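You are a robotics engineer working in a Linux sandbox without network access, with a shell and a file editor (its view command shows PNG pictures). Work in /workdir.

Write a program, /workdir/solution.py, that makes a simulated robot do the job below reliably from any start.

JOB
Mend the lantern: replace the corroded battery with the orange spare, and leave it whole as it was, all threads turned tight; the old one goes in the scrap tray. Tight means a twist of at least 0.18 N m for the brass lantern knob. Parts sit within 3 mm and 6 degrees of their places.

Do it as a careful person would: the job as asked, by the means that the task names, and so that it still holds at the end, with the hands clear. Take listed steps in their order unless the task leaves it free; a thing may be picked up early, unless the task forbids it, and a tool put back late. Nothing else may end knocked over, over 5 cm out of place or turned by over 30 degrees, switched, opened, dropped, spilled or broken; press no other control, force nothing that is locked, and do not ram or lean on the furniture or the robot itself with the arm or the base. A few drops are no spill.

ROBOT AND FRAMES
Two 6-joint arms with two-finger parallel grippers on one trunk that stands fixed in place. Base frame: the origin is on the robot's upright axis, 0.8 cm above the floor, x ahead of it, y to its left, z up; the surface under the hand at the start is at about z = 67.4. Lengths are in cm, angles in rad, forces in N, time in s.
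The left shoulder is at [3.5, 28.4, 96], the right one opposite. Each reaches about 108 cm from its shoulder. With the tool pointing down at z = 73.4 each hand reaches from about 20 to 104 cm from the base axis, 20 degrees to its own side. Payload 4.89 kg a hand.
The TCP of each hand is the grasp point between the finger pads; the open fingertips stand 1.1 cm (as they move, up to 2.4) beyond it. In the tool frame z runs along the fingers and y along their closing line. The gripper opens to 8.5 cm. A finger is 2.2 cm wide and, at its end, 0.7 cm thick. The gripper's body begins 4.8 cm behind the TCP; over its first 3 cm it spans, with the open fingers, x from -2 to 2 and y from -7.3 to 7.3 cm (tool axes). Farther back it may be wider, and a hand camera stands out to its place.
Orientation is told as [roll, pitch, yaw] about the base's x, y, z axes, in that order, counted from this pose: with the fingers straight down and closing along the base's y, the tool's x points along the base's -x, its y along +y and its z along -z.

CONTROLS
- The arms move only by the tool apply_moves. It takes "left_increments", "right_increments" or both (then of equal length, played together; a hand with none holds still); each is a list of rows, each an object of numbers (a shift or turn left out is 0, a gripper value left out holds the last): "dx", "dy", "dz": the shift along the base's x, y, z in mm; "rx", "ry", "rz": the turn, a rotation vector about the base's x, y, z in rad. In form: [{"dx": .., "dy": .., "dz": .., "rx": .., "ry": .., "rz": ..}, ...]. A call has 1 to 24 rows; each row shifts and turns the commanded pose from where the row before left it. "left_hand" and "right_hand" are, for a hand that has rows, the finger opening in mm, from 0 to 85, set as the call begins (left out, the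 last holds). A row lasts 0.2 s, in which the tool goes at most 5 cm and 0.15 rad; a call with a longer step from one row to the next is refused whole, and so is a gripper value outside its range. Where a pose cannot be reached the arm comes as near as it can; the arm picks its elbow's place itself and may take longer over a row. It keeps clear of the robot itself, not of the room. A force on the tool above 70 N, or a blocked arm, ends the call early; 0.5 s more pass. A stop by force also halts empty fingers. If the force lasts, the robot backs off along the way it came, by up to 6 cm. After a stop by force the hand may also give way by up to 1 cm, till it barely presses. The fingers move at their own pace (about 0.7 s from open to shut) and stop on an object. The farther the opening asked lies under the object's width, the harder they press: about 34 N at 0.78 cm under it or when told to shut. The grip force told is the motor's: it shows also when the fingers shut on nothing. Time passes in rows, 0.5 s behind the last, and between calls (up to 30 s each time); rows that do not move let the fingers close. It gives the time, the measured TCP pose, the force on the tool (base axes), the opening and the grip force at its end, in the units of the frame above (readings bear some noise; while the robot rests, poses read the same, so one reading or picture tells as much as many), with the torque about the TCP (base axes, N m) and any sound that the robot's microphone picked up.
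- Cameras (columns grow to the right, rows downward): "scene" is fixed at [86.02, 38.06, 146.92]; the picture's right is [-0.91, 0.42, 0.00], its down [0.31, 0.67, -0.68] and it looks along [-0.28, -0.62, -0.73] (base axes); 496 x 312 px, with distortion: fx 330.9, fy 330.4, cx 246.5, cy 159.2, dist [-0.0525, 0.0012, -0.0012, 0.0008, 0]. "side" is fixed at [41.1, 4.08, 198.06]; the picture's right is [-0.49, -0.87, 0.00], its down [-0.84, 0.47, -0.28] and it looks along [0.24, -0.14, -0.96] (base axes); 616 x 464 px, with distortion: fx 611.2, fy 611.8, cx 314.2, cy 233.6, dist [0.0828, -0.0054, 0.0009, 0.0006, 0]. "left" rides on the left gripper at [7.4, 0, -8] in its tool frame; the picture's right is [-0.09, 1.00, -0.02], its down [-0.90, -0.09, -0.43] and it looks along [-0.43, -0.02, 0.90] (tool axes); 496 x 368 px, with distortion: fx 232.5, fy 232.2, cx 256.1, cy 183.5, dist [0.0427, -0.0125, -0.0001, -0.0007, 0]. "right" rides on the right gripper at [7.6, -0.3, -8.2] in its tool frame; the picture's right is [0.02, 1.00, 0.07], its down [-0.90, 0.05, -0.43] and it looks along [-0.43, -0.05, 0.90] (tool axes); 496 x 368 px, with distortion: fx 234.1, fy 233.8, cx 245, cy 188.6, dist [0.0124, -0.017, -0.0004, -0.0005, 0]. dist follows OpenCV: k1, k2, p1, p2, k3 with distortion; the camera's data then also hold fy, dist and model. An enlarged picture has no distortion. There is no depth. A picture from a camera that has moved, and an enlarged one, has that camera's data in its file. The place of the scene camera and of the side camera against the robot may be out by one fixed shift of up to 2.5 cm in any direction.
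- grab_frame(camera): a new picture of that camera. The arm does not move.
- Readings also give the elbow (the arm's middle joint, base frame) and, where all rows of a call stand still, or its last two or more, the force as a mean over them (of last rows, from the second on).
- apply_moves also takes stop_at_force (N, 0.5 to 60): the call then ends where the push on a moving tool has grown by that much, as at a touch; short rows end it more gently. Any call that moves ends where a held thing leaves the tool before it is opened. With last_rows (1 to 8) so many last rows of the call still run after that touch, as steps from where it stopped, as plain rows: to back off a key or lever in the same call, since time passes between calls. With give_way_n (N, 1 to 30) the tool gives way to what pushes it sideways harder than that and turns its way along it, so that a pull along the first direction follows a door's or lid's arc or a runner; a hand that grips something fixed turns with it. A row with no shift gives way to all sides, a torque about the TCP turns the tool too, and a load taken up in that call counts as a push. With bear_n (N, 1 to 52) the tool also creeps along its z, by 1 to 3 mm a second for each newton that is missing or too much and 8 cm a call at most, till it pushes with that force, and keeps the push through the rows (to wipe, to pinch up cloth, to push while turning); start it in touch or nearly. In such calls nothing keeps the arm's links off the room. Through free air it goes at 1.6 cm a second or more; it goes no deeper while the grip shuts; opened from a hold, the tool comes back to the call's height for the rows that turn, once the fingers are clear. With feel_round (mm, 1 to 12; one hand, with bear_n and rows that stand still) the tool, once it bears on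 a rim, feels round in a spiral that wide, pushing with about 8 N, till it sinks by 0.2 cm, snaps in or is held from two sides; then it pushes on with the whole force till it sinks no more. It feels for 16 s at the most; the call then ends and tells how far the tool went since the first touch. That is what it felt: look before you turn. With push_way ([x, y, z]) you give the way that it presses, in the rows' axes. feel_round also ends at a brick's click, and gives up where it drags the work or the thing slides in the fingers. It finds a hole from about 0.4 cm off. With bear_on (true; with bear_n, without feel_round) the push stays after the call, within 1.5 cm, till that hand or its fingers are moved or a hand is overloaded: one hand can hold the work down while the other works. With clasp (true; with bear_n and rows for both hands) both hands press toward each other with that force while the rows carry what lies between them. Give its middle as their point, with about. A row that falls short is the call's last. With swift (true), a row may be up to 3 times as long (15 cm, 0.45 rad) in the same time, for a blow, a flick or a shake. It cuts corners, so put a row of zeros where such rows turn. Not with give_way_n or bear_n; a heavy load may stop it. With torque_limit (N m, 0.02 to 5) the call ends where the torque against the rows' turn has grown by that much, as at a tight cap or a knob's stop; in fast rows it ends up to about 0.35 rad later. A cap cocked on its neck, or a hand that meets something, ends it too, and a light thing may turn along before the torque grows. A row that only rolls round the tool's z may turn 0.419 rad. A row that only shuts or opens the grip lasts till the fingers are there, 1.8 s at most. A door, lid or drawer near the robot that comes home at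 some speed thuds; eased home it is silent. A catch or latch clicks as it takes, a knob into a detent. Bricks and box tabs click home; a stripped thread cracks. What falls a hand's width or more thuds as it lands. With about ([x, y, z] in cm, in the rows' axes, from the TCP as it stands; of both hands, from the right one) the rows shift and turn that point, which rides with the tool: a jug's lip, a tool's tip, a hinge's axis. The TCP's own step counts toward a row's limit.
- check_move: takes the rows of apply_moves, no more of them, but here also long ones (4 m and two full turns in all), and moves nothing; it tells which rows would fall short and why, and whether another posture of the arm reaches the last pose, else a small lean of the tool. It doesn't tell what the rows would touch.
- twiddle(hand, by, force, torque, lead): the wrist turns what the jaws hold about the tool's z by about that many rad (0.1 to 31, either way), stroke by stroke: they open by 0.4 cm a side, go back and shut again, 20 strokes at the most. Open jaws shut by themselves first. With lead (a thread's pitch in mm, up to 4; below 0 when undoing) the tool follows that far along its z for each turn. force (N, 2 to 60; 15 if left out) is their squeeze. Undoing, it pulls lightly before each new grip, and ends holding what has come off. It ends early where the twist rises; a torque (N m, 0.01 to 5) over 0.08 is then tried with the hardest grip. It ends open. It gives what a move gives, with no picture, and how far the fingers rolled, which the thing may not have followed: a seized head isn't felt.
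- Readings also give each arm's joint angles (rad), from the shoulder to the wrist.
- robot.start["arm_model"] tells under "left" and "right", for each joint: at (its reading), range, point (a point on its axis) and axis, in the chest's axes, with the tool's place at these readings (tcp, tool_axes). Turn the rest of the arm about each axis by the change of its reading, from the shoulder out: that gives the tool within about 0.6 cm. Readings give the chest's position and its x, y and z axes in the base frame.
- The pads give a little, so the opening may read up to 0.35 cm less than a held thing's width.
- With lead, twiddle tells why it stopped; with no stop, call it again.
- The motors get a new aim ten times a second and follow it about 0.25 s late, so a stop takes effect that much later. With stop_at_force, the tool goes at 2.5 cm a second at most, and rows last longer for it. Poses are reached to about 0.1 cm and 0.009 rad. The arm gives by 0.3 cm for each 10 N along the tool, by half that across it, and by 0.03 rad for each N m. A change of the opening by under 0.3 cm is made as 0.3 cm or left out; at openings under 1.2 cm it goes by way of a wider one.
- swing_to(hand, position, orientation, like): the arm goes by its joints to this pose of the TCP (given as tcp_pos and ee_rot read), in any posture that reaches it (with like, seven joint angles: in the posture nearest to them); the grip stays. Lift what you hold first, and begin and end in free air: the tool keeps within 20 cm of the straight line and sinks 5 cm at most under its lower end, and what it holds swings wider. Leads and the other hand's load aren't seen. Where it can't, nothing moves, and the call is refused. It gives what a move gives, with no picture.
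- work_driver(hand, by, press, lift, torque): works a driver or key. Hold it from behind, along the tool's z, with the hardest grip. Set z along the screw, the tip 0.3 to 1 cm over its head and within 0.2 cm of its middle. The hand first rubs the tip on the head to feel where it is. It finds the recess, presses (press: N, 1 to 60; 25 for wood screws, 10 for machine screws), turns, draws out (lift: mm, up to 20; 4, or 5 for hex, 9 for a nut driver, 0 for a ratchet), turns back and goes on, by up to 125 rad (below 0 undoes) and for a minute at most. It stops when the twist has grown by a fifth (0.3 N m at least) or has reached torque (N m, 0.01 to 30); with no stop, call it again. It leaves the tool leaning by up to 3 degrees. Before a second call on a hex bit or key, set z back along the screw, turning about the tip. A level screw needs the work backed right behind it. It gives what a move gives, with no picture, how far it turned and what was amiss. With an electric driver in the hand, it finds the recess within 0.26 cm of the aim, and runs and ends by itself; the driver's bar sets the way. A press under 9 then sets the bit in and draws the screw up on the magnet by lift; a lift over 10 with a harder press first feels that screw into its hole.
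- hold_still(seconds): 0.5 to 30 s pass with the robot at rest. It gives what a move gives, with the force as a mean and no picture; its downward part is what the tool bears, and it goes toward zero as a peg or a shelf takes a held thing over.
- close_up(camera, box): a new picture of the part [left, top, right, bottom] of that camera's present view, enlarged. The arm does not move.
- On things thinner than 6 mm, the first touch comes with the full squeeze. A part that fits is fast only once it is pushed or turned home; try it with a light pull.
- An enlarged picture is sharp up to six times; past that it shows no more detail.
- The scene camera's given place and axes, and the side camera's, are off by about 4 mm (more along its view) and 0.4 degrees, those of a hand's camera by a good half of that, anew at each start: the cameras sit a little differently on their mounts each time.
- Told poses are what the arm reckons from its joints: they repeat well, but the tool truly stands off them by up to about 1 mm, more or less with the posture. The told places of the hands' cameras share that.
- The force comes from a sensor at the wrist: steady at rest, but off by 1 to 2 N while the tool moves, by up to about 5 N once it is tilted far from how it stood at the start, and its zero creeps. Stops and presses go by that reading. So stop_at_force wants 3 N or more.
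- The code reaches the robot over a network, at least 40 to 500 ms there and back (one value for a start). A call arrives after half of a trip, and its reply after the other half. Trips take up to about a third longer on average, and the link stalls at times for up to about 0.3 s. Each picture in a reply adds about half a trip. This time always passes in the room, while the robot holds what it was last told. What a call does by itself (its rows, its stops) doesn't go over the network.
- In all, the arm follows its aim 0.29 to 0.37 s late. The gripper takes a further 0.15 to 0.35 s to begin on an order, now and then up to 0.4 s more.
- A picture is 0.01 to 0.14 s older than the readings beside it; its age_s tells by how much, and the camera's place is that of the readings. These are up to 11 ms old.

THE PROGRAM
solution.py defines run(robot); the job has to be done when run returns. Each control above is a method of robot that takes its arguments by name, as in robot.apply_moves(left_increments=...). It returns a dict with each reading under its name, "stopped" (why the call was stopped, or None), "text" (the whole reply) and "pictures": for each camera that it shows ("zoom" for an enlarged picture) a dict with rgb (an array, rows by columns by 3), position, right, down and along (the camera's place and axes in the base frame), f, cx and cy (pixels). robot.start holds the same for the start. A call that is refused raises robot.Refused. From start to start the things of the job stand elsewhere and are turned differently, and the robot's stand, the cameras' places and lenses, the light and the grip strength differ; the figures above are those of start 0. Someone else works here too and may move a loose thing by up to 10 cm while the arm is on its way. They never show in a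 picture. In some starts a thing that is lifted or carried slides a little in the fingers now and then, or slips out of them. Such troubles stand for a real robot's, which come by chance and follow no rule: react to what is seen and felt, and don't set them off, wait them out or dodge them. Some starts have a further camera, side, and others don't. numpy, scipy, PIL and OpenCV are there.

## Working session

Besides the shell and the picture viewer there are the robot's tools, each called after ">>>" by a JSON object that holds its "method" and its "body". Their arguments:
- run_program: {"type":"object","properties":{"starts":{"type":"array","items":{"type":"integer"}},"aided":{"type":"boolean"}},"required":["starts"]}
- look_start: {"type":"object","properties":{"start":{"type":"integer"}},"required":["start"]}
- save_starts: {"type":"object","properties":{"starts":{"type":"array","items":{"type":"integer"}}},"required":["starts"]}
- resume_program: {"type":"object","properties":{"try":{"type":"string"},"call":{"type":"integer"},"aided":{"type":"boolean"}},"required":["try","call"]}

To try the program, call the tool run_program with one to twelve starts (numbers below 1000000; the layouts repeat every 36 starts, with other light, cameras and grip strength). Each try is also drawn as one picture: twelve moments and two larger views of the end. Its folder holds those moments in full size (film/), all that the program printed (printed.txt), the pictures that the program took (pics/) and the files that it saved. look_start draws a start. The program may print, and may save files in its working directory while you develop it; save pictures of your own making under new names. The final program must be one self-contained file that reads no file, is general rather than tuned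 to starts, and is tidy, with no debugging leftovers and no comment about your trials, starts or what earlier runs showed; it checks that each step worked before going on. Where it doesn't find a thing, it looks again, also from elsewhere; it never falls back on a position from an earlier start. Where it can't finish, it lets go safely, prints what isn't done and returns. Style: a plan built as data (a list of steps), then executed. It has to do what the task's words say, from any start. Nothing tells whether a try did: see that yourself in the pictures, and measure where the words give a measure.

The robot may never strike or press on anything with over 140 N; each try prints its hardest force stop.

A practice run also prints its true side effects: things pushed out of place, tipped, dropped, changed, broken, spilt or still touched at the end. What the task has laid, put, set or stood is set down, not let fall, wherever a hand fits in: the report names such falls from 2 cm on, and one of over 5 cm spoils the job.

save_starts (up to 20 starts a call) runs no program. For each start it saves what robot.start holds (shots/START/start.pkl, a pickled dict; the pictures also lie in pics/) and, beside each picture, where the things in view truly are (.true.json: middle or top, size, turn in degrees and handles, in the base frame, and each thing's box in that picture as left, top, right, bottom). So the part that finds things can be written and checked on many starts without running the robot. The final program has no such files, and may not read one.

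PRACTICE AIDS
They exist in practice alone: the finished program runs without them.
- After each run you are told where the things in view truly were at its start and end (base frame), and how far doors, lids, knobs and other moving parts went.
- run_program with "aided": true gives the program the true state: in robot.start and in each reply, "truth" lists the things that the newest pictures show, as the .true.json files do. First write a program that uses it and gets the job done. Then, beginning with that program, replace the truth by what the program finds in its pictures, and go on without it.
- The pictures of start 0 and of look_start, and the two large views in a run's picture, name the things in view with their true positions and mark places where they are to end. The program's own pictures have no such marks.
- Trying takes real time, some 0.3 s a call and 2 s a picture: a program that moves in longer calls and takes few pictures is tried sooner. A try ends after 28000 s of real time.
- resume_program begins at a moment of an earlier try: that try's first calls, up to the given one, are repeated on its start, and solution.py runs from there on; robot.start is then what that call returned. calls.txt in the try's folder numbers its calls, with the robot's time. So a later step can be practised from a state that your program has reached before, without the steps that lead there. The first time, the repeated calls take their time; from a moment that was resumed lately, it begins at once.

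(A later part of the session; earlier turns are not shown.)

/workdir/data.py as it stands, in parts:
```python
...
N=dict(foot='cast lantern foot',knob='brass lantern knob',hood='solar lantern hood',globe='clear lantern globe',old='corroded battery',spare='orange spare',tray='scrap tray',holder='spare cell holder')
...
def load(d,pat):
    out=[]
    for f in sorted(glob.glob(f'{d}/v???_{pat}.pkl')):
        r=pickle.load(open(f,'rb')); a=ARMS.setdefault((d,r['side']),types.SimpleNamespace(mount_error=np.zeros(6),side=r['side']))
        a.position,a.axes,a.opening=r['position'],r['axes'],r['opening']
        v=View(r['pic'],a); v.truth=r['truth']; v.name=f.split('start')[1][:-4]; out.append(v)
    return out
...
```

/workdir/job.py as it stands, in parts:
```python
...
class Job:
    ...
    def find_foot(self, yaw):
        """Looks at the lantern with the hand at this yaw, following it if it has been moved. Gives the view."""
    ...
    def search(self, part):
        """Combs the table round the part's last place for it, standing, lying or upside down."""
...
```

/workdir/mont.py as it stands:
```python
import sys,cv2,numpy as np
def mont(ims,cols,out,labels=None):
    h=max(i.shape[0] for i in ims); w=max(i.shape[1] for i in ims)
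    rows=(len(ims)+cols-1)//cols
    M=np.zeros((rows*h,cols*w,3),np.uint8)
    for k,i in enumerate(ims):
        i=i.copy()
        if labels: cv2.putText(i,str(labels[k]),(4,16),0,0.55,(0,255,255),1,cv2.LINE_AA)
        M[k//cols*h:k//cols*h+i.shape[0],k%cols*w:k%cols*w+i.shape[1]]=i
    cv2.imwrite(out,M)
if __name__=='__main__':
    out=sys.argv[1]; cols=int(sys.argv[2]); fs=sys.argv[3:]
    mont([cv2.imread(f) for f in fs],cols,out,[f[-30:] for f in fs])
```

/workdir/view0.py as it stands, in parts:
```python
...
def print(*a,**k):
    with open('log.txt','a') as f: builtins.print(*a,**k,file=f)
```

```bash
cd /workdir && cat > tl.py <<'EOF'
import sys,re,glob,pickle
from data import N
for d in sys.argv[1:]:
    print('\n==',d); on=False; t=0
    for l in open(d+'/log.txt'):
        if l.startswith('> screw_down'): on=True
        if not on: continue
        m=re.search(r'find_foot = v(\d+)',l)
        if m:
            T=pickle.load(open(glob.glob(d+'/v%03d_*'%int(m[1]))[0],'rb'))['truth']; k=[k for k in T[N['foot']] if 'yaw' in k or 'turn' in k][0]
            print('[',*('%s%.0f'%(n[0],T[N[n]][k]) for n in('foot','hood','knob')),']',end=' ')
        if '> tighten' in l: t=1
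        if '< tighten' in l: t=0; print(l.split()[-1])
        m=re.search(r'F \[(.*?)\] T (\S+) w (\S+)',l)
        if m and t:
            t+=1
            if t>4: print('%.0f:%s/%s'%(float(m[1].split(',')[2]),m[2].replace('0.','.'),m[3][2:]),end=' ')
        elif m and 'stopped' in l: print('stop',m[2],end=' ')
EOF
python3 tl.py runs/014_start{4,6,8,15,16,19}; python3 tl.py runs/014_start14 | head -7
```

```text
== runs/014_start4
[ f-14 h-14 k-116 ] stop -0.04 [ f-9 h-8 k173 ] 21:.01/16 29:.16/16 38:.16/16 43:.21/16 46:.23/16 48:.27/16 51:.28/16 53:.29/16 54:.29/16 3:-.02/16 -0:.0/55 True
[ f-10 h-11 k136 ] 
== runs/014_start6
[ f-132 h-132 k167 ] stop -0.05 [ f-131 h-131 k-17 ] 23:.04/16 30:.14/16 38:.21/16 47:.3/16 2:.07/16 -1:-.02/52 True
[ f-131 h-132 k-31 ] 
== runs/014_start8
[ f-81 h-81 k15 ] stop -0.03 [ f-77 h-77 k-85 ] 20:.0/08 26:.15/04 36:.21/04 41:.31/04 0:.02/04 -1:.0/44 True
[ f-80 h-80 k-92 ] 
== runs/014_start15
[ f-74 h-70 k-49 ] stop -0.05 [ f-76 h-67 k-134 ] 23:.01/13 28:.09/13 37:.08/13 37:.06/13 34:.06/13 0:.0/13 -0:-.03/48 False
[ f-76 h-68 k-138 ] stop -0.04 [ f-78 h-69 k-136 ] 23:.01/08 29:.07/13 36:.06/13 35:.09/13 37:.08/13 1:.02/13 -0:-.03/51 False
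[ f-79 h-66 k-145 ] stop -0.11 [ f-80 h-67 k-143 ] 23:.0/08 29:.11/08 37:.08/08 37:.09/08 36:.12/08 2:.04/08 0:-.02/48 False
[ f-81 h-68 k-157 ] stop -0.07 [ f-81 h-69 k-149 ] 23:-.02/13 28:.09/08 37:.06/08 33:.11/05 41:.13/08 38:.05/08 0:.04/08 -1:-.03/48 False
[ f-82 h-70 k-159 ] stop -0.2 [ f-82 h-70 k-160 ] 23:.03/13 29:.13/13 40:.13/13 38:.15/13 39:.04/13 3:.0/13 0:-.03/48 False
[ f-82 h-71 k-170 ] stop -0.2 [ f-83 h-71 k-167 ] 23:.03/08 30:.16/08 42:.18/08 44:.15/08 42:.19/13 3:.09/13 0:-.03/59 False
[ f-83 h-73 k178 ] stop -0.25 [ f-83 h-72 k178 ] 23:-.03/13 29:.1/13 36:.08/08 37:.19/08 44:.32/08 1:-.02/08 -0:-.03/48 True
[ f-84 h-74 k173 ] 
== runs/014_start16
[ f-117 h-117 k-131 ] stop -0.07 [ f-117 h-117 k28 ] 22:-.02/12 28:.1/08 34:.08/04 33:.12/04 37:.14/08 1:.05/08 0:.0/48 False
[ f-118 h-119 k22 ] stop -0.08 [ f-119 h-119 k22 ] 22:.02/12 28:.15/12 34:.09/12 33:.08/08 0:.02/08 -0:.0/48 False
[ f-119 h-119 k18 ] stop -0.11 [ f-119 h-119 k17 ] 22:.01/08 27:.23/08 38:.2/12 3:.13/12 -1:.0/52 False
[ f-119 h-120 k10 ] stop -0.22 [ f-117 h-118 k10 ] 21:.02/04 29:.27/08 37:.38/08 2:.16/08 0:.0/48 True
[ f-118 h-118 k4 ] 
== runs/014_start19
[ f-131 h-136 k105 ] stop -0.03 [ f-139 h-143 k1 ] 22:-.01/16 29:.0/16 29:.03/16 32:.0/12 30:.01/12 2:-.03/12 -0:-.01/48 False
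[ f-140 h-142 k-5 ] stop -0.03 [ f-135 h-136 k-20 ] 21:-.04/16 27:.07/12 34:.14/12 40:.19/12 43:.23/12 3:-.03/12 -1:-.02/48 False
[ f-135 h-137 k-29 ] stop -0.06 [ f-136 h-138 k-30 ] 22:.01/16 26:.21/16 39:.1/16 37:-.05/16 1:-.01/16 -1:-.01/6 False
[ f-138 h-140 k-34 ] stop -0.05 [ f-140 h-141 k-36 ] 21:.03/16 26:.27/16 -0:.01/16 -1:-.02/6 True
[ f-143 h-145 k-41 ] 
== runs/014_start14
[ f-83 h-84 k-54 ] stop -0.12 [ f-75 h-76 k150 ] 21:-.01/16 21:.21/2 0:.08/2 -0:-.02/6 False
[ f-76 h-77 k150 ] stop -0.08 [ f-75 h-76 k151 ] 20:.01/16 21:.22/2 0:.04/2 -0:.0/6 False
[ f-75 h-76 k150 ] stop -0.1 [ f-75 h-76 k151 ] 21:.0/16 22:.2/2 1:.06/2 0:.0/6 False
[ f-75 h-76 k150 ] stop -0.12 [ f-75 h-75 k151 ] 21:.06/16 21:.26/2 3:-.01/2 0:-.01/6 False
[ f-75 h-76 k151 ] stop -0.12 [ f-75 h-76 k151 ] 21:-.01/16 21:.23/2 3:.12/2 0:.0/6 False
```

```bash
cd /workdir
python3 - <<'EOF'
import pickle,glob
T=pickle.load(open(sorted(glob.glob('runs/014_start6/v*find_foot.pkl'))[-1],'rb'))['truth']
print(T['brass lantern knob']); print(T['solar lantern hood'])
EOF
for s in 6 8 14 15 16; do grep -B12 -m1 "> tighten" runs/014_start$s/log.txt | grep "^ *\." | head -1 | cut -c1-100; grep LANTERN runs/014_start$s/log.txt | tail -1; done; cat mkstart.py
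```

```text
{'name': 'brass lantern knob', 'centre': [81.2, 5.8, 75.7], 'size': [2.2, 2.2, 1.7], 'yaw': -31.0, 'tilt': 0, 'foot_top_z': [74.9, 76.6]}
{'name': 'solar lantern hood', 'centre': [81.3, 5.7, 73.9], 'size': [5.3, 5.2, 1.9], 'yaw': -132.0, 'tilt': 0, 'foot_top_z': [73.0, 74.9]}
  . 233 582.8 l [81.22, 5.83, 77.75] [-0.002, 0.494] F [1.3, -0.2, 0.1] T 0.02 w 2.12
LANTERN B[80.99  5.94 66.07] [1.022 1.022 0.911] [ 0.11   0.16  -0.08   0.006  0.     0.003] table 66.30
    . 209 439.8 l [86.47, 6.45, 82.77] [-0.003, 2.529] F [0.6, 1.1, -1.2] T 0.0 w 8.52
LANTERN B[86.24  6.51 67.98] [0.981 0.981 0.97 ] [-0.38  -0.111 -0.067 -0.002 -0.001 -0.001] table 68.00
  . 267 603.6 r [90.39, -18.18, 81.86] [0.0, 2.908] F [0.3, 0.4, -0.6] T 0.0 w 3.28
LANTERN B[ 90.32 -18.11  69.69] [1.041 1.041 0.96 ] [ 0.144  0.018  0.467  0.    -0.003  0.003] table 70.10
  . 246 514.9 l [80.24, 7.5, 82.55] [-0.002, 2.513] F [0.1, -0.5, 0.8] T -0.02 w 3.27
LANTERN B[80.14  7.39 70.71] [0.989 0.989 0.931] [ 0.168 -0.032 -0.027  0.003  0.004 -0.   ] table 70.70
  . 245 555.5 r [86.61, -9.07, 80.9] [0.0, 1.382] F [-1.2, 0.9, 0.7] T 0.02 w 2.08
LANTERN B[86.52 -9.09 69.17] [0.977 0.977 0.909] [-0.042 -0.038  0.18   0.002  0.    -0.006] table 69.20
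import sys,pickle,numpy as np
d=pickle.load(open(sys.argv[1],'rb')); d=dict(d); d.pop('text',None); d.pop('truth',None)
d['pictures']={h:{k:(v.tolist() if isinstance(v,np.ndarray) else v) for k,v in d['pictures'][h].items() if k!='rgb'} for h in('left','right')}
print('START0=',repr(d))
print('''for p in START0["pictures"].values():
    for k in ("position","right","down","along"): p[k]=np.array(p[k])
    p["rgb"]=np.zeros((368,496,3),np.uint8)''')
```

```bash
cd /workdir && wc -l core.py vision.py job.py dev.py && cat core.py
```

```text
  212 core.py
  340 vision.py
  733 job.py
   61 dev.py
 1346 total
"""Mends the lantern: swaps its corroded battery for the orange spare and closes it up again.

Lengths are in cm, angles in rad, forces in N and torques in N m, in the base frame.
A tool's attitude is a yaw about the upright and a lean about the fingers' closing line.
"""
from dataclasses import dataclass, field, replace
from functools import cached_property

import cv2
import numpy as np
from scipy import ndimage
from scipy.optimize import least_squares
from scipy.spatial.transform import Rotation

UP = np.array([0.0, 0.0, 1.0])
WIDE_OPEN = 8.5
ROLL_LIMIT = 2.85


class Trouble(Exception):
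    """A step did not work."""


def attitude(yaw, lean=0.0):
    """The tool's axes as columns; a positive lean swings the fingers away from the camera's side."""
    return Rotation.from_euler("yz", [-lean, yaw]).as_matrix() @ np.diag([-1.0, 1.0, -1.0])


def heading(angle):
    return np.array([np.cos(angle), np.sin(angle), 0.0])


def wrap(angle):
    return (angle + np.pi) % (2 * np.pi) - np.pi


def at_height(point, z):
    return np.array([point[0], point[1], z], float)


def apart(a, b):
    """Distance in plan."""
    return np.linalg.norm(np.asarray(a)[..., :2] - np.asarray(b)[..., :2], axis=-1)


def tip_reach(opening):
    """How far the fingertips stand beyond the TCP: they swing on links 5.7 cm long."""
    return np.sqrt(5.7 ** 2 - (opening / 2 - 0.65) ** 2) - 3.3


# ---------------------------------------------------------------- arms

class Arm:
    """One arm with its gripper and camera. It keeps track of the pose last commanded."""

    def __init__(self, robot, side, readings):
        self.robot, self.side, self.readings = robot, side, readings
        self.aim, self.aim_axes = self.position, self.axes
        self.yaw, self.lean = self.read("ee_rot")[2], 0.0
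        self.lens = robot.start["pictures"][side]
        self.mount = (self.lens["position"] - self.position) @ self.axes
        self.mount_axes = self.axes.T @ np.column_stack([self.lens[k] for k in ("right", "down", "along")])
        self.mount_error = np.zeros(6)
        model = robot.start["arm_model"][side]
        joints, pivots = np.array(model["point"]), np.array(model["axis"])
        self.base = np.array(robot.start["chest position"]) + joints[0] @ np.array(robot.start["chest axes"])
        self.span = sum(np.linalg.norm(np.cross(joints[a] - joints[b], pivots[1])) for a, b in ((3, 1), (4, 3)))
        self.side_offset = (joints[5] - joints[0]) @ pivots[1]
        self.wrist_link = abs((joints[6] - joints[5]) @ pivots[5])
        self.tool_length = abs((model["tcp"] - joints[5]) @ pivots[6])

    def read(self, name):
        return np.array(self.readings[f"{self.side}_{name}"], float)

    @property
    def position(self):
        return self.read("tcp_pos")

    @property
    def axes(self):
        return Rotation.from_euler("xyz", self.read("ee_rot")).as_matrix() @ attitude(0.0)

    @property
    def opening(self):
        return float(self.read("gripper_width"))

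    @property
    def force(self):
        return self.read("ft_force")

    @property
    def twist(self):
        """The torque on the tool about the upright: positive while it tightens."""
        return self.read("wrist_torque")[2]

    def bearing(self, point):
        """The direction of the arm's plane with the wrist over this point."""
        x, y = (point - self.base)[:2]
        return np.arctan2(y, x) - np.arcsin(self.side_offset / np.hypot(x, y))

    def slack(self, point, yaw=None, lean=0.0):
        """How much farther the arm could stretch in this pose; negative when it is out of reach."""
        axes = attitude(self.bearing(point) if yaw is None else yaw, lean)
        wrist = point - self.tool_length * axes[:, 2]
        bearing = self.bearing(wrist)
        across = heading(bearing + np.pi / 2)
        link = np.cross(axes[:, 2], across)
        link /= np.linalg.norm(link)
        roll = np.arctan2(-link @ axes[:, 1], -link @ axes[:, 0])
        if yaw is not None and (abs(roll) > ROLL_LIMIT + 0.05 or abs(yaw - bearing - roll) > 1.5):
            return -99.0
        return self.span - np.linalg.norm(wrist - self.side_offset * across - self.wrist_link * link - self.base)

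    def within_reach(self, point):
        """The nearest point at the same height that the tool reaches pointing down."""
        while self.slack(point) < 0.4:
            point = point - 0.25 * heading(self.bearing(point))
        return point

    def rows_to(self, point=None, yaw=None, lean=None, pace=4.0, turn_pace=0.4):
        """Rows that lead straight from the commanded pose to a new one, which becomes the commanded pose."""
        start = np.r_[self.aim, self.yaw, self.lean]
        goal = np.r_[self.aim if point is None else point,
                     self.yaw if yaw is None else yaw, self.lean if lean is None else lean]
        way = goal - start
        rows = []
        if not np.allclose(self.aim_axes, attitude(self.yaw, self.lean)):
            turn = Rotation.from_matrix(attitude(self.yaw, self.lean) @ self.aim_axes.T).as_rotvec()
            count = int(np.linalg.norm(turn) / 0.14) + 1
            rows = [np.r_[0.0, 0.0, 0.0, turn / count]] * count
            self.aim_axes = attitude(self.yaw, self.lean)
        if way[:3].any() or start[4] or goal[4]:
            turn_pace = min(turn_pace, 0.14)
        count = int(max(np.linalg.norm(way[:3]) / pace, np.linalg.norm(way[3:]) / turn_pace)) + 1
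        for pose in np.linspace(start, goal, count + 1)[1:]:
            axes = attitude(*pose[3:])
            rows.append(np.r_[10 * way[:3] / count, Rotation.from_matrix(axes @ self.aim_axes.T).as_rotvec()])
            self.aim_axes = axes
        self.aim, self.yaw, self.lean = goal[:3], goal[3], goal[4]
        return rows

    def play(self, rows, opening=None, **stops):
        """Sets the fingers, then runs the rows. Tells whether one of the stops asked for ended them."""
        if opening is not None:
            rows = still(1) + rows
        for first in range(0, len(rows), 24):
            call = {f"{self.side}_increments": [dict(zip(("dx", "dy", "dz", "rx", "ry", "rz"), map(float, row)))
                                                for row in rows[first:first + 24]]}
            if opening is not None and first == 0:
                call[f"{self.side}_hand"] = float(10 * np.clip(opening, 0.0, WIDE_OPEN))
            try:
                self.readings.update(self.robot.apply_moves(**call, **stops))
            except self.robot.Refused as refusal:
                self.resume()
                raise Trouble(f"a move of the {self.side} arm was refused: {refusal}") from refusal
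            stopped = self.readings["stopped"]
            if stopped:
                self.resume(stopped)
                if not stops or "left the tool" in stopped:
                    raise Trouble(stopped)
                return True
            due = self.aim - sum(row[:3] for row in rows[first + 24:]) / 10
            if np.linalg.norm(self.position - due) > 0.8 + 0.08 * np.linalg.norm(self.force):
                self.resume()
                raise Trouble(f"the {self.side} arm fell short of its aim")
        return False

    def resume(self, why=""):
        """Takes up the commanded pose where a stop has left it."""
        if "on the row's line" in why:
            self.aim = at_height(self.aim, self.position[2])
            return
        self.aim, self.aim_axes = self.position, self.axes
        _, pitch, yaw = self.read("ee_rot")
        model = self.robot.start["arm_model"][self.side]
        rolled = self.bearing(self.aim) + self.read("joint angles")[6] * np.sign(model["axis"][6][2])
        self.yaw = rolled + wrap(yaw - rolled)
        self.lean = -pitch if abs(pitch) > 0.03 else 0.0

    def go(self, point=None, yaw=None, lean=None, opening=None, pace=4.0):
        self.play(self.rows_to(point, yaw, lean, pace), opening)

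    def trim(self, lever=(0.0, 0.0, 0.0)):
        """Takes up the joints' play, till the point `lever` of the tool is over its commanded place."""
        for _ in range(4):
            miss = self.aim + self.aim_axes @ lever - self.position - self.axes @ lever
            if np.hypot(*miss[:2]) < 0.05:
                return
            self.play([np.r_[8 * miss, 0.0, 0.0, 0.0]])

    def grip(self, opening):
        self.play([], opening)

    def feel_down(self, z, force=4.0, pace=0.2):
        """Sinks to the height z at most. Tells whether it touched something on the way."""
        return self.play(self.rows_to(at_height(self.aim, z), pace=pace), stop_at_force=force)

    def look(self, point, size):
        """An enlarged picture, `size` high at the point, as nearly centred on it as the camera allows."""
        x, y, depth = ((point - self.position) @ self.axes - self.mount) @ self.mount_axes
        frame = np.array(self.lens["rgb"].shape[1::-1], float)
        half = frame / 2 * np.clip(size * self.lens["f"] / depth / frame[1], 1 / 6, 1.0)
        middle = np.array([x, y]) * self.lens["f"] / depth + [self.lens["cx"], self.lens["cy"]]
        middle = np.clip(middle, half, frame - half)
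        box = [int(round(edge)) for edge in np.r_[middle - half, middle + half]]
        return View(self.robot.close_up(camera=self.side, box=box)["pictures"]["zoom"], self)


def still(count):
    return [np.zeros(6)] * count
```

```bash
cd /workdir && cat vision.py
```

```text
# ---------------------------------------------------------------- pictures

SLANTS = 12


def values_at(image, pixels):
    """The image's values at a table of pixels; NaN outside it."""
    return cv2.remap(image, pixels.astype(np.float32), None, cv2.INTER_LINEAR, borderValue=(np.nan,) * 4)


def blur(image, width):
    return cv2.GaussianBlur(image, (0, 0), width)


def plan_grid(middle, reach, step):
    """Level points round the middle; `reach` is one half width, or one for x and one for y."""
    x, y = np.meshgrid(*(step * np.arange(-(r // step), r // step + 1) for r in np.ones(2) * reach), indexing="ij")
    return middle + np.dstack([x, y, 0 * x])


class View:
    """An enlarged picture of a hand camera."""

    def __init__(self, picture, arm):
        self.arm, self.picture = arm, picture
        self.tool_place, self.tool_axes, self.opening = arm.position, arm.axes, arm.opening
        self.colours = picture["rgb"].astype(np.float32)
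        self.tones = np.log(self.colours + 8)

    @property
    def camera(self):
        """The camera's place and axes, corrected for how it truly sits on its bracket."""
        axes = np.column_stack([self.picture[k] for k in ("right", "down", "along")])
        shift, turn = self.arm.mount_error.reshape(2, 3)
        return self.picture["position"] + axes @ shift, axes @ Rotation.from_rotvec(turn).as_matrix()

    def project(self, points):
        place, axes = self.camera
        seen = (points - place) @ axes
        return self.picture["f"] * seen[..., :2] / seen[..., 2:].clip(0.1) + [self.picture["cx"], self.picture["cy"]]

    def sample(self, image, points):
        return values_at(image, self.project(points))

    def shows(self, point, margin=0):
        frame = np.array(self.colours.shape[1::-1])
        return bool(np.all(abs(self.project(point) - frame / 2) < frame / 2 + margin))

    def pixel_size(self, point):
        return np.linalg.norm(point - self.camera[0]) / self.picture["f"]

    def in_fingers(self, points):
        x, y, z = np.moveaxis((points - self.tool_place) @ self.tool_axes, -1, 0)
        behind, outward = tip_reach(self.opening) + 0.1 - z, abs(y) - self.opening / 2
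        return (behind > 0) & (outward > 0.05) & (outward < 0.9 + behind) & (abs(x) < 1.2 + 0.5 * (outward > 0.7))

    @cached_property
    def orange(self):
        """How much each pixel's red exceeds its green and its green its blue."""
        return -np.diff(blur(self.tones, 1.5)).max(axis=2)

    @cached_property
    def edges(self):
        """For each of SLANTS directions, how clearly an edge runs that way at each pixel; 0 is chance."""
        x, y = np.meshgrid(*[np.arange(-9.0, 10.0)] * 2)
        strength = []
        for slant in np.arange(SLANTS) * np.pi / SLANTS:
            along, across = x * np.cos(slant) + y * np.sin(slant), y * np.cos(slant) - x * np.sin(slant)
            slope = cv2.filter2D(self.tones, -1, across * np.exp(-across ** 2 / 2.5 - along ** 2 / 32))
            strength.append(np.sqrt(cv2.transform(slope * slope, np.ones((1, 3)))))
        strength = np.array(strength)
        usual = blur(strength.mean(axis=0), 5) + 0.5 * np.median(strength[:, ::4, ::4]) + 1e-6
        return strength ** 2 / (strength ** 2 + 2 * usual ** 2) - 0.2

    def edges_near(self, pixels, along, reach):
        """For each pixel of an outline: the edge next to it, the direction across that, and a weight."""
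        across = along[:, ::-1] * [-1, 1]
        steps = np.arange(-reach - 2, reach + 2.1, 0.25)
        strips = np.mean([values_at(self.colours, (pixels + shift * along)[:, None] + steps[:, None] * across[:, None])
                          for shift in range(-4, 5)], axis=0)
        slope = np.linalg.norm(ndimage.gaussian_filter1d(strips, 3, axis=1, order=1), axis=2)
        slope = np.where(np.isnan(slope).any(axis=1, keepdims=True), 0.0, slope)
        peaks = slope * (slope == ndimage.maximum_filter1d(slope, 5, axis=1))
        best = np.argmax(np.sqrt(peaks) * np.exp(-(steps / reach) ** 2), axis=1)
        strength = peaks[np.arange(len(best)), best]
        return pixels + steps[best, None] * across, across, strength / (strength + 0.2)


# ---------------------------------------------------------------- round things

@dataclass(frozen=True)
class Drum:
    """A cylinder about a thing's axis. One without height is a circle drawn on the thing."""
    radius: float
    bottom: float
    top: float
    dome: float = 0.0
    clear: bool = False
    hue: str = None

    def raised(self, by):
        return replace(self, bottom=self.bottom + by, top=self.top + by)

    def lines(self, eye):
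        """Points and directions of its rims and flanks, seen from the eye."""
        angles = np.linspace(0, 2 * np.pi, int(14 + 10 * self.radius), endpoint=False)
        outward = np.column_stack([np.cos(angles), np.sin(angles), 0 * angles])
        rise = np.arctan2(self.dome * (-outward @ eye).clip(0), self.radius * abs(eye[2] - self.top))[:, None]
        yield self.radius * np.cos(rise) * outward + (self.top + self.dome * np.sin(rise)) * UP, np.cross(UP, outward)
        if self.top > self.bottom:
            yield self.radius * outward + self.bottom * UP, np.cross(UP, outward)
            distance = np.hypot(*eye[:2])
            count = int(6 * (self.top - self.bottom) * max(distance - self.radius, 0) / np.linalg.norm(eye))
            heights = np.linspace(self.bottom, self.top, count + 2)[1:-1, None]
            for side in (-1, 1) if count else ():
                flank = heading(np.arctan2(eye[1], eye[0]) + side * np.arccos(self.radius / distance))
                yield self.radius * flank + heights * UP, np.tile(UP, (count, 1))


@dataclass
class Body:
    """A stack of drums somewhere: the middle of its underside, its scale along its axes, and those axes."""
    drums: list
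    base: np.ndarray
    scale: np.ndarray
    axes: np.ndarray = field(default_factory=lambda: np.eye(3))

    @property
    def radius(self):
        return max(drum.radius for drum in self.drums) * self.scale[0]

    @property
    def height(self):
        return max(drum.top + drum.dome for drum in self.drums) * self.scale[2]

    @property
    def axis(self):
        return self.axes[:, 2]

    @property
    def middle(self):
        return self.base + self.axis * self.height / 2

    @property
    def underside(self):
        """The point below its middle on the level that it rests on."""
        return self.middle - (abs(self.axis[2]) * self.height / 2 + np.hypot(*self.axis[:2]) * self.radius) * UP

    def resting(self, point, tilt=0.0, turn=0.0):
        """The body resting on this point, its top tilted toward the direction `turn`."""
        body = replace(self, axes=Rotation.from_euler("yz", [tilt, turn]).as_matrix())
        return replace(body, base=body.base + point - body.underside)

    def spread(self, points):
        return (points * self.scale) @ self.axes.T

    def outline(self, view):
        """Points and directions of the lines that the view can see, in the body's own frame."""
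        eye = (view.camera[0] - self.base) @ self.axes / self.scale
        points, ways = map(np.vstack, zip(*(line for drum in self.drums for line in drum.lines(eye))))
        rays = points + np.geomspace(0.005, 0.8, 40)[:, None, None] * (eye - points)
        radii, heights = np.hypot(rays[..., 0], rays[..., 1]), rays[..., 2]
        hidden = view.in_fingers(self.base + self.spread(rays))
        for drum in self.drums:
            if not drum.clear:
                hidden |= (radii < drum.radius - 0.02) & (heights > drum.bottom) & (heights < drum.top)
        shown = ~hidden.any(axis=0)
        return points[shown], ways[shown]

    def trace(self, view, points, ways):
        """The pixels of an outline and its unit directions in the picture."""
        pixels = view.project(self.base + self.spread(points))
        along = view.project(self.base + self.spread(points + 0.01 * ways)) - pixels
        return pixels, along / np.linalg.norm(along, axis=1, keepdims=True)

    def likeness(self, view, bases):
        """How well the picture's edges and colours bear the body out, for a table of bases near its own."""
        points, ways = self.outline(view)
        along = self.trace(view, points, ways)[1]
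        slants = np.rint(np.arctan2(along[:, 1], along[:, 0]) * SLANTS / np.pi).astype(int) % SLANTS
        x, y = np.moveaxis(np.rint(view.project(bases[:, :, None] + self.spread(points))).astype(int), -1, 0)
        _, height, width = view.edges.shape
        inside = (x >= 0) & (x < width) & (y >= 0) & (y < height)
        score = np.sum(inside * view.edges[slants, y * inside, x * inside], axis=-1) / (len(points) + 5)
        for drum in self.drums:
            if drum.hue:
                score = score * np.clip(np.nan_to_num(self.hue_contrast(drum, view, bases)) / 0.3, 0.2, 1.0)
        return score

    def hue_contrast(self, drum, view, bases):
        """How far an orange drum is more orange than the body's top, or a grey one less so than what is beside it."""
        across = np.cross((view.camera[0] - self.base) @ self.axes, UP)
        across *= drum.radius / np.linalg.norm(across)
        strips = np.array([[view.sample(view.orange, bases + self.spread(z * UP + offset * across))
                            for z in np.linspace(drum.bottom, drum.top, 5)] for offset in (-1.7, -0.6, 0.0, 0.6, 1.7)])
        if drum.hue == "orange":
            return strips[1:4].max(axis=(0, 1)) - view.sample(view.orange, bases + self.height * self.axis)
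        return strips[::4].mean(axis=1).min(axis=0) - strips[1:4].mean(axis=(0, 1))

    def likeness_map(self, view, grid):
        """The likeness for each base of a wide grid, worked out tile by tile."""
        scores = np.zeros(grid.shape[:2])
        for i, j in np.ndindex(*-(-np.array(scores.shape) // 32)):
            tile = np.s_[32 * i:32 * i + 32, 32 * j:32 * j + 32]
            body = replace(self, base=grid[tile].mean(axis=(0, 1)))
            if view.shows(body.base, margin=60):
                scores[tile] = body.likeness(view, grid[tile])
        return scores

    def best_near(self, view, reach):
        """The best likeness within level reach of the base, and the body moved there."""
        grid = plan_grid(self.base, reach, 1.5 * view.pixel_size(self.base))
        scores = self.likeness_map(view, grid)
        return scores.max(), replace(self, base=grid.reshape(-1, 3)[scores.argmax()])


def fit(sightings, posed, spreads, known=lambda body: []):
    """Fits the body posed(changes) to the edges next to the (view, body) sightings.

    `spreads` are the changes' likely sizes; `known` gives further misses that ought to be zero.
    """
    def misses(guess):
        body = posed(guess * spreads)
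        gaps = np.concatenate([weights * np.sum((view.project(body.base + body.spread(points)) - edges) * across, axis=1)
                               for view, points, edges, across, weights in matches])
        return np.r_[guess / 2, known(body), tolerance * np.sign(gaps) * np.sqrt(np.log1p((gaps / tolerance) ** 2))]

    guess = np.zeros(len(spreads))
    for reach, tolerance in ((2.5, 2.0), (2.5, 0.6), (2.0, 0.5), (1.5, 0.4)):
        matches = []
        for view, body in sightings:
            points, ways = body.outline(view)
            matches.append((view, points, *view.edges_near(*body.trace(view, points, ways), reach)))
        guess = least_squares(misses, guess, max_nfev=20).x
        sightings = [(view, posed(guess * spreads)) for view, _ in sightings]
    return posed(guess * spreads)


def fit_place(sightings):
    """The sighted body, moved level onto its edges."""
    body = sightings[-1][1]
    return fit(sightings, lambda shift: replace(body, base=body.base + [*shift, 0.0]), np.ones(2))


def calibrate(views, body, known=lambda body: []):
    """Fits a body's place and size together with the camera's seat on its bracket."""
    sizes = [replace(body, scale=np.array([wide, wide, high]))
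             for wide in np.arange(0.91, 1.1, 0.03) for high in np.arange(0.83, 1.1, 0.04)]
    body = max(sizes, key=lambda size: size.best_near(views[0], 1.2)[0])

    def posed(change):
        views[0].arm.mount_error = change[5:]
        return replace(body, base=body.base + change[:3], scale=body.scale + change[[3, 3, 4]])

    sightings = [(view, body.best_near(view, 1.2)[1]) for view in views]
    return fit(sightings, posed, np.repeat([1.0, 0.05, 0.2, 0.004], [3, 2, 3, 3]), known)


def likely_places(bodies, views, grid, allowed, count):
    """The best few (likeness, body) over a grid of table points; each body's base is counted from such a point."""
    maps = []
    for body in bodies:
        each = [ndimage.maximum_filter(body.likeness_map(view, grid + body.base), 5) for view in views]
        maps.append(np.sort(each, axis=0)[-2:].mean(axis=0))
    which, scores = np.argmax(maps, axis=0), blur(np.max(maps, axis=0), 0.7) * allowed
    for _ in range(count):
        best = np.unravel_index(scores.argmax(), scores.shape)
        body = bodies[which[best]]
        yield scores[best], replace(body, base=grid[best] + body.base)
        scores[apart(grid, grid[best]) < 3.0] = 0.0


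# ---------------------------------------------------------------- the table and the tray

TRAY_HALF_SIZE = (5.8, 4.6)


def disc(radius):
    return cv2.getStructuringElement(cv2.MORPH_ELLIPSE, (2 * int(radius) + 1,) * 2)


def mean_of_seen(layers):
    """The mean of stacked maps, leaving out the NaN of what a view doesn't show."""
    return np.nansum(layers, axis=0) / np.isfinite(layers).sum(axis=0).clip(1)


class Table:
    """The table top, found where the wood grain of neighbouring views coincides."""
    STEP = 0.25

    def __init__(self, views, middle, reach):
        grains = []
        for view in views:
            grain = np.gradient(blur(view.tones.mean(axis=2), 1.8), axis=1)
            grain -= blur(grain, 6)
            grains.append(grain / np.sqrt(blur(grain ** 2, 6) + 1e-9))

        def agreement(z, step):
            grid = plan_grid(at_height(middle, z), reach, step)
            seen = [view.sample(grain, grid) for view, grain in zip(views, grains)]
            return mean_of_seen([seen[i] * seen[i + 1] for i in range(len(views) - 1) if views[i].arm is views[i + 1].arm])

        self.z = max(middle[2] + np.arange(-12, 12, 0.1), key=lambda z: agreement(z, 0.7).sum())
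        self.grid = plan_grid(at_height(middle, self.z), reach, self.STEP)
        wood = (blur(agreement(self.z, self.STEP), 1 / self.STEP) > 0.3).astype(np.uint8)
        wood = cv2.morphologyEx(wood, cv2.MORPH_OPEN, disc(3 / self.STEP))
        if not wood.any():
            raise Trouble("the table is not in sight")
        top = cv2.fillConvexPoly(0 * wood, cv2.convexHull(cv2.findNonZero(wood)), 1)
        contrast = mean_of_seen([np.linalg.norm(np.gradient(view.sample(blur(view.tones, 2), self.grid), axis=(0, 1)),
                                                axis=(0, 3)) for view in views])
        self.inset = self.STEP * ndimage.distance_transform_edt(top)
        self.room = self.STEP * ndimage.distance_transform_edt(~ndimage.binary_fill_holes((contrast > 0.2) & (self.inset > 2)))

    def read(self, chart, points):
        """The value of one of the table's charts at these points."""
        cells = np.moveaxis((points - self.grid[0, 0])[..., :2] / self.STEP, -1, 0)
        return ndimage.map_coordinates(chart, cells, order=0)

    def find_tray(self, views):
        """The middle of the four red walls of the tray and the area of what lies in it, or None."""
        red = mean_of_seen([view.sample(blur(view.tones[..., 0] - view.tones[..., 1], 1.5), self.grid + 1.5 * UP)
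                            for view in views]).astype(np.float32)
        redder = (red - np.median(red[(red != 0) & (self.inset > 0)])).clip(0.0, 0.4)
        offsets = plan_grid(np.zeros(3), 10.0, self.STEP)
        scores = []
        for turn in np.arange(0, np.pi, 0.15):
            walls = []
            for side in range(4):
                distance, half_length = np.roll(TRAY_HALF_SIZE, side)
                beyond, along = (offsets @ heading(turn + (side + quarter) * np.pi / 2) for quarter in (0, 1))
                wall, outside = ((abs(beyond - distance - gap) < 0.6) & (abs(along) < half_length) for gap in (-0.4, 1.1))
                walls.append(cv2.filter2D(redder, -1, wall / wall.sum() - outside / outside.sum()))
            scores.append(np.sort(walls, axis=0)[:2].mean(axis=0))
        scores = np.max(scores, axis=0) * (self.inset > 0)
        middle = self.grid.reshape(-1, 3)[scores.argmax()]
        dull = cv2.morphologyEx(red, cv2.MORPH_BLACKHAT, disc(1.3 / self.STEP)) > 0.2
        return (middle, np.sum(dull[apart(self.grid, middle) < 4.3]) * self.STEP ** 2) if scores.max() > 0.13 else None
```

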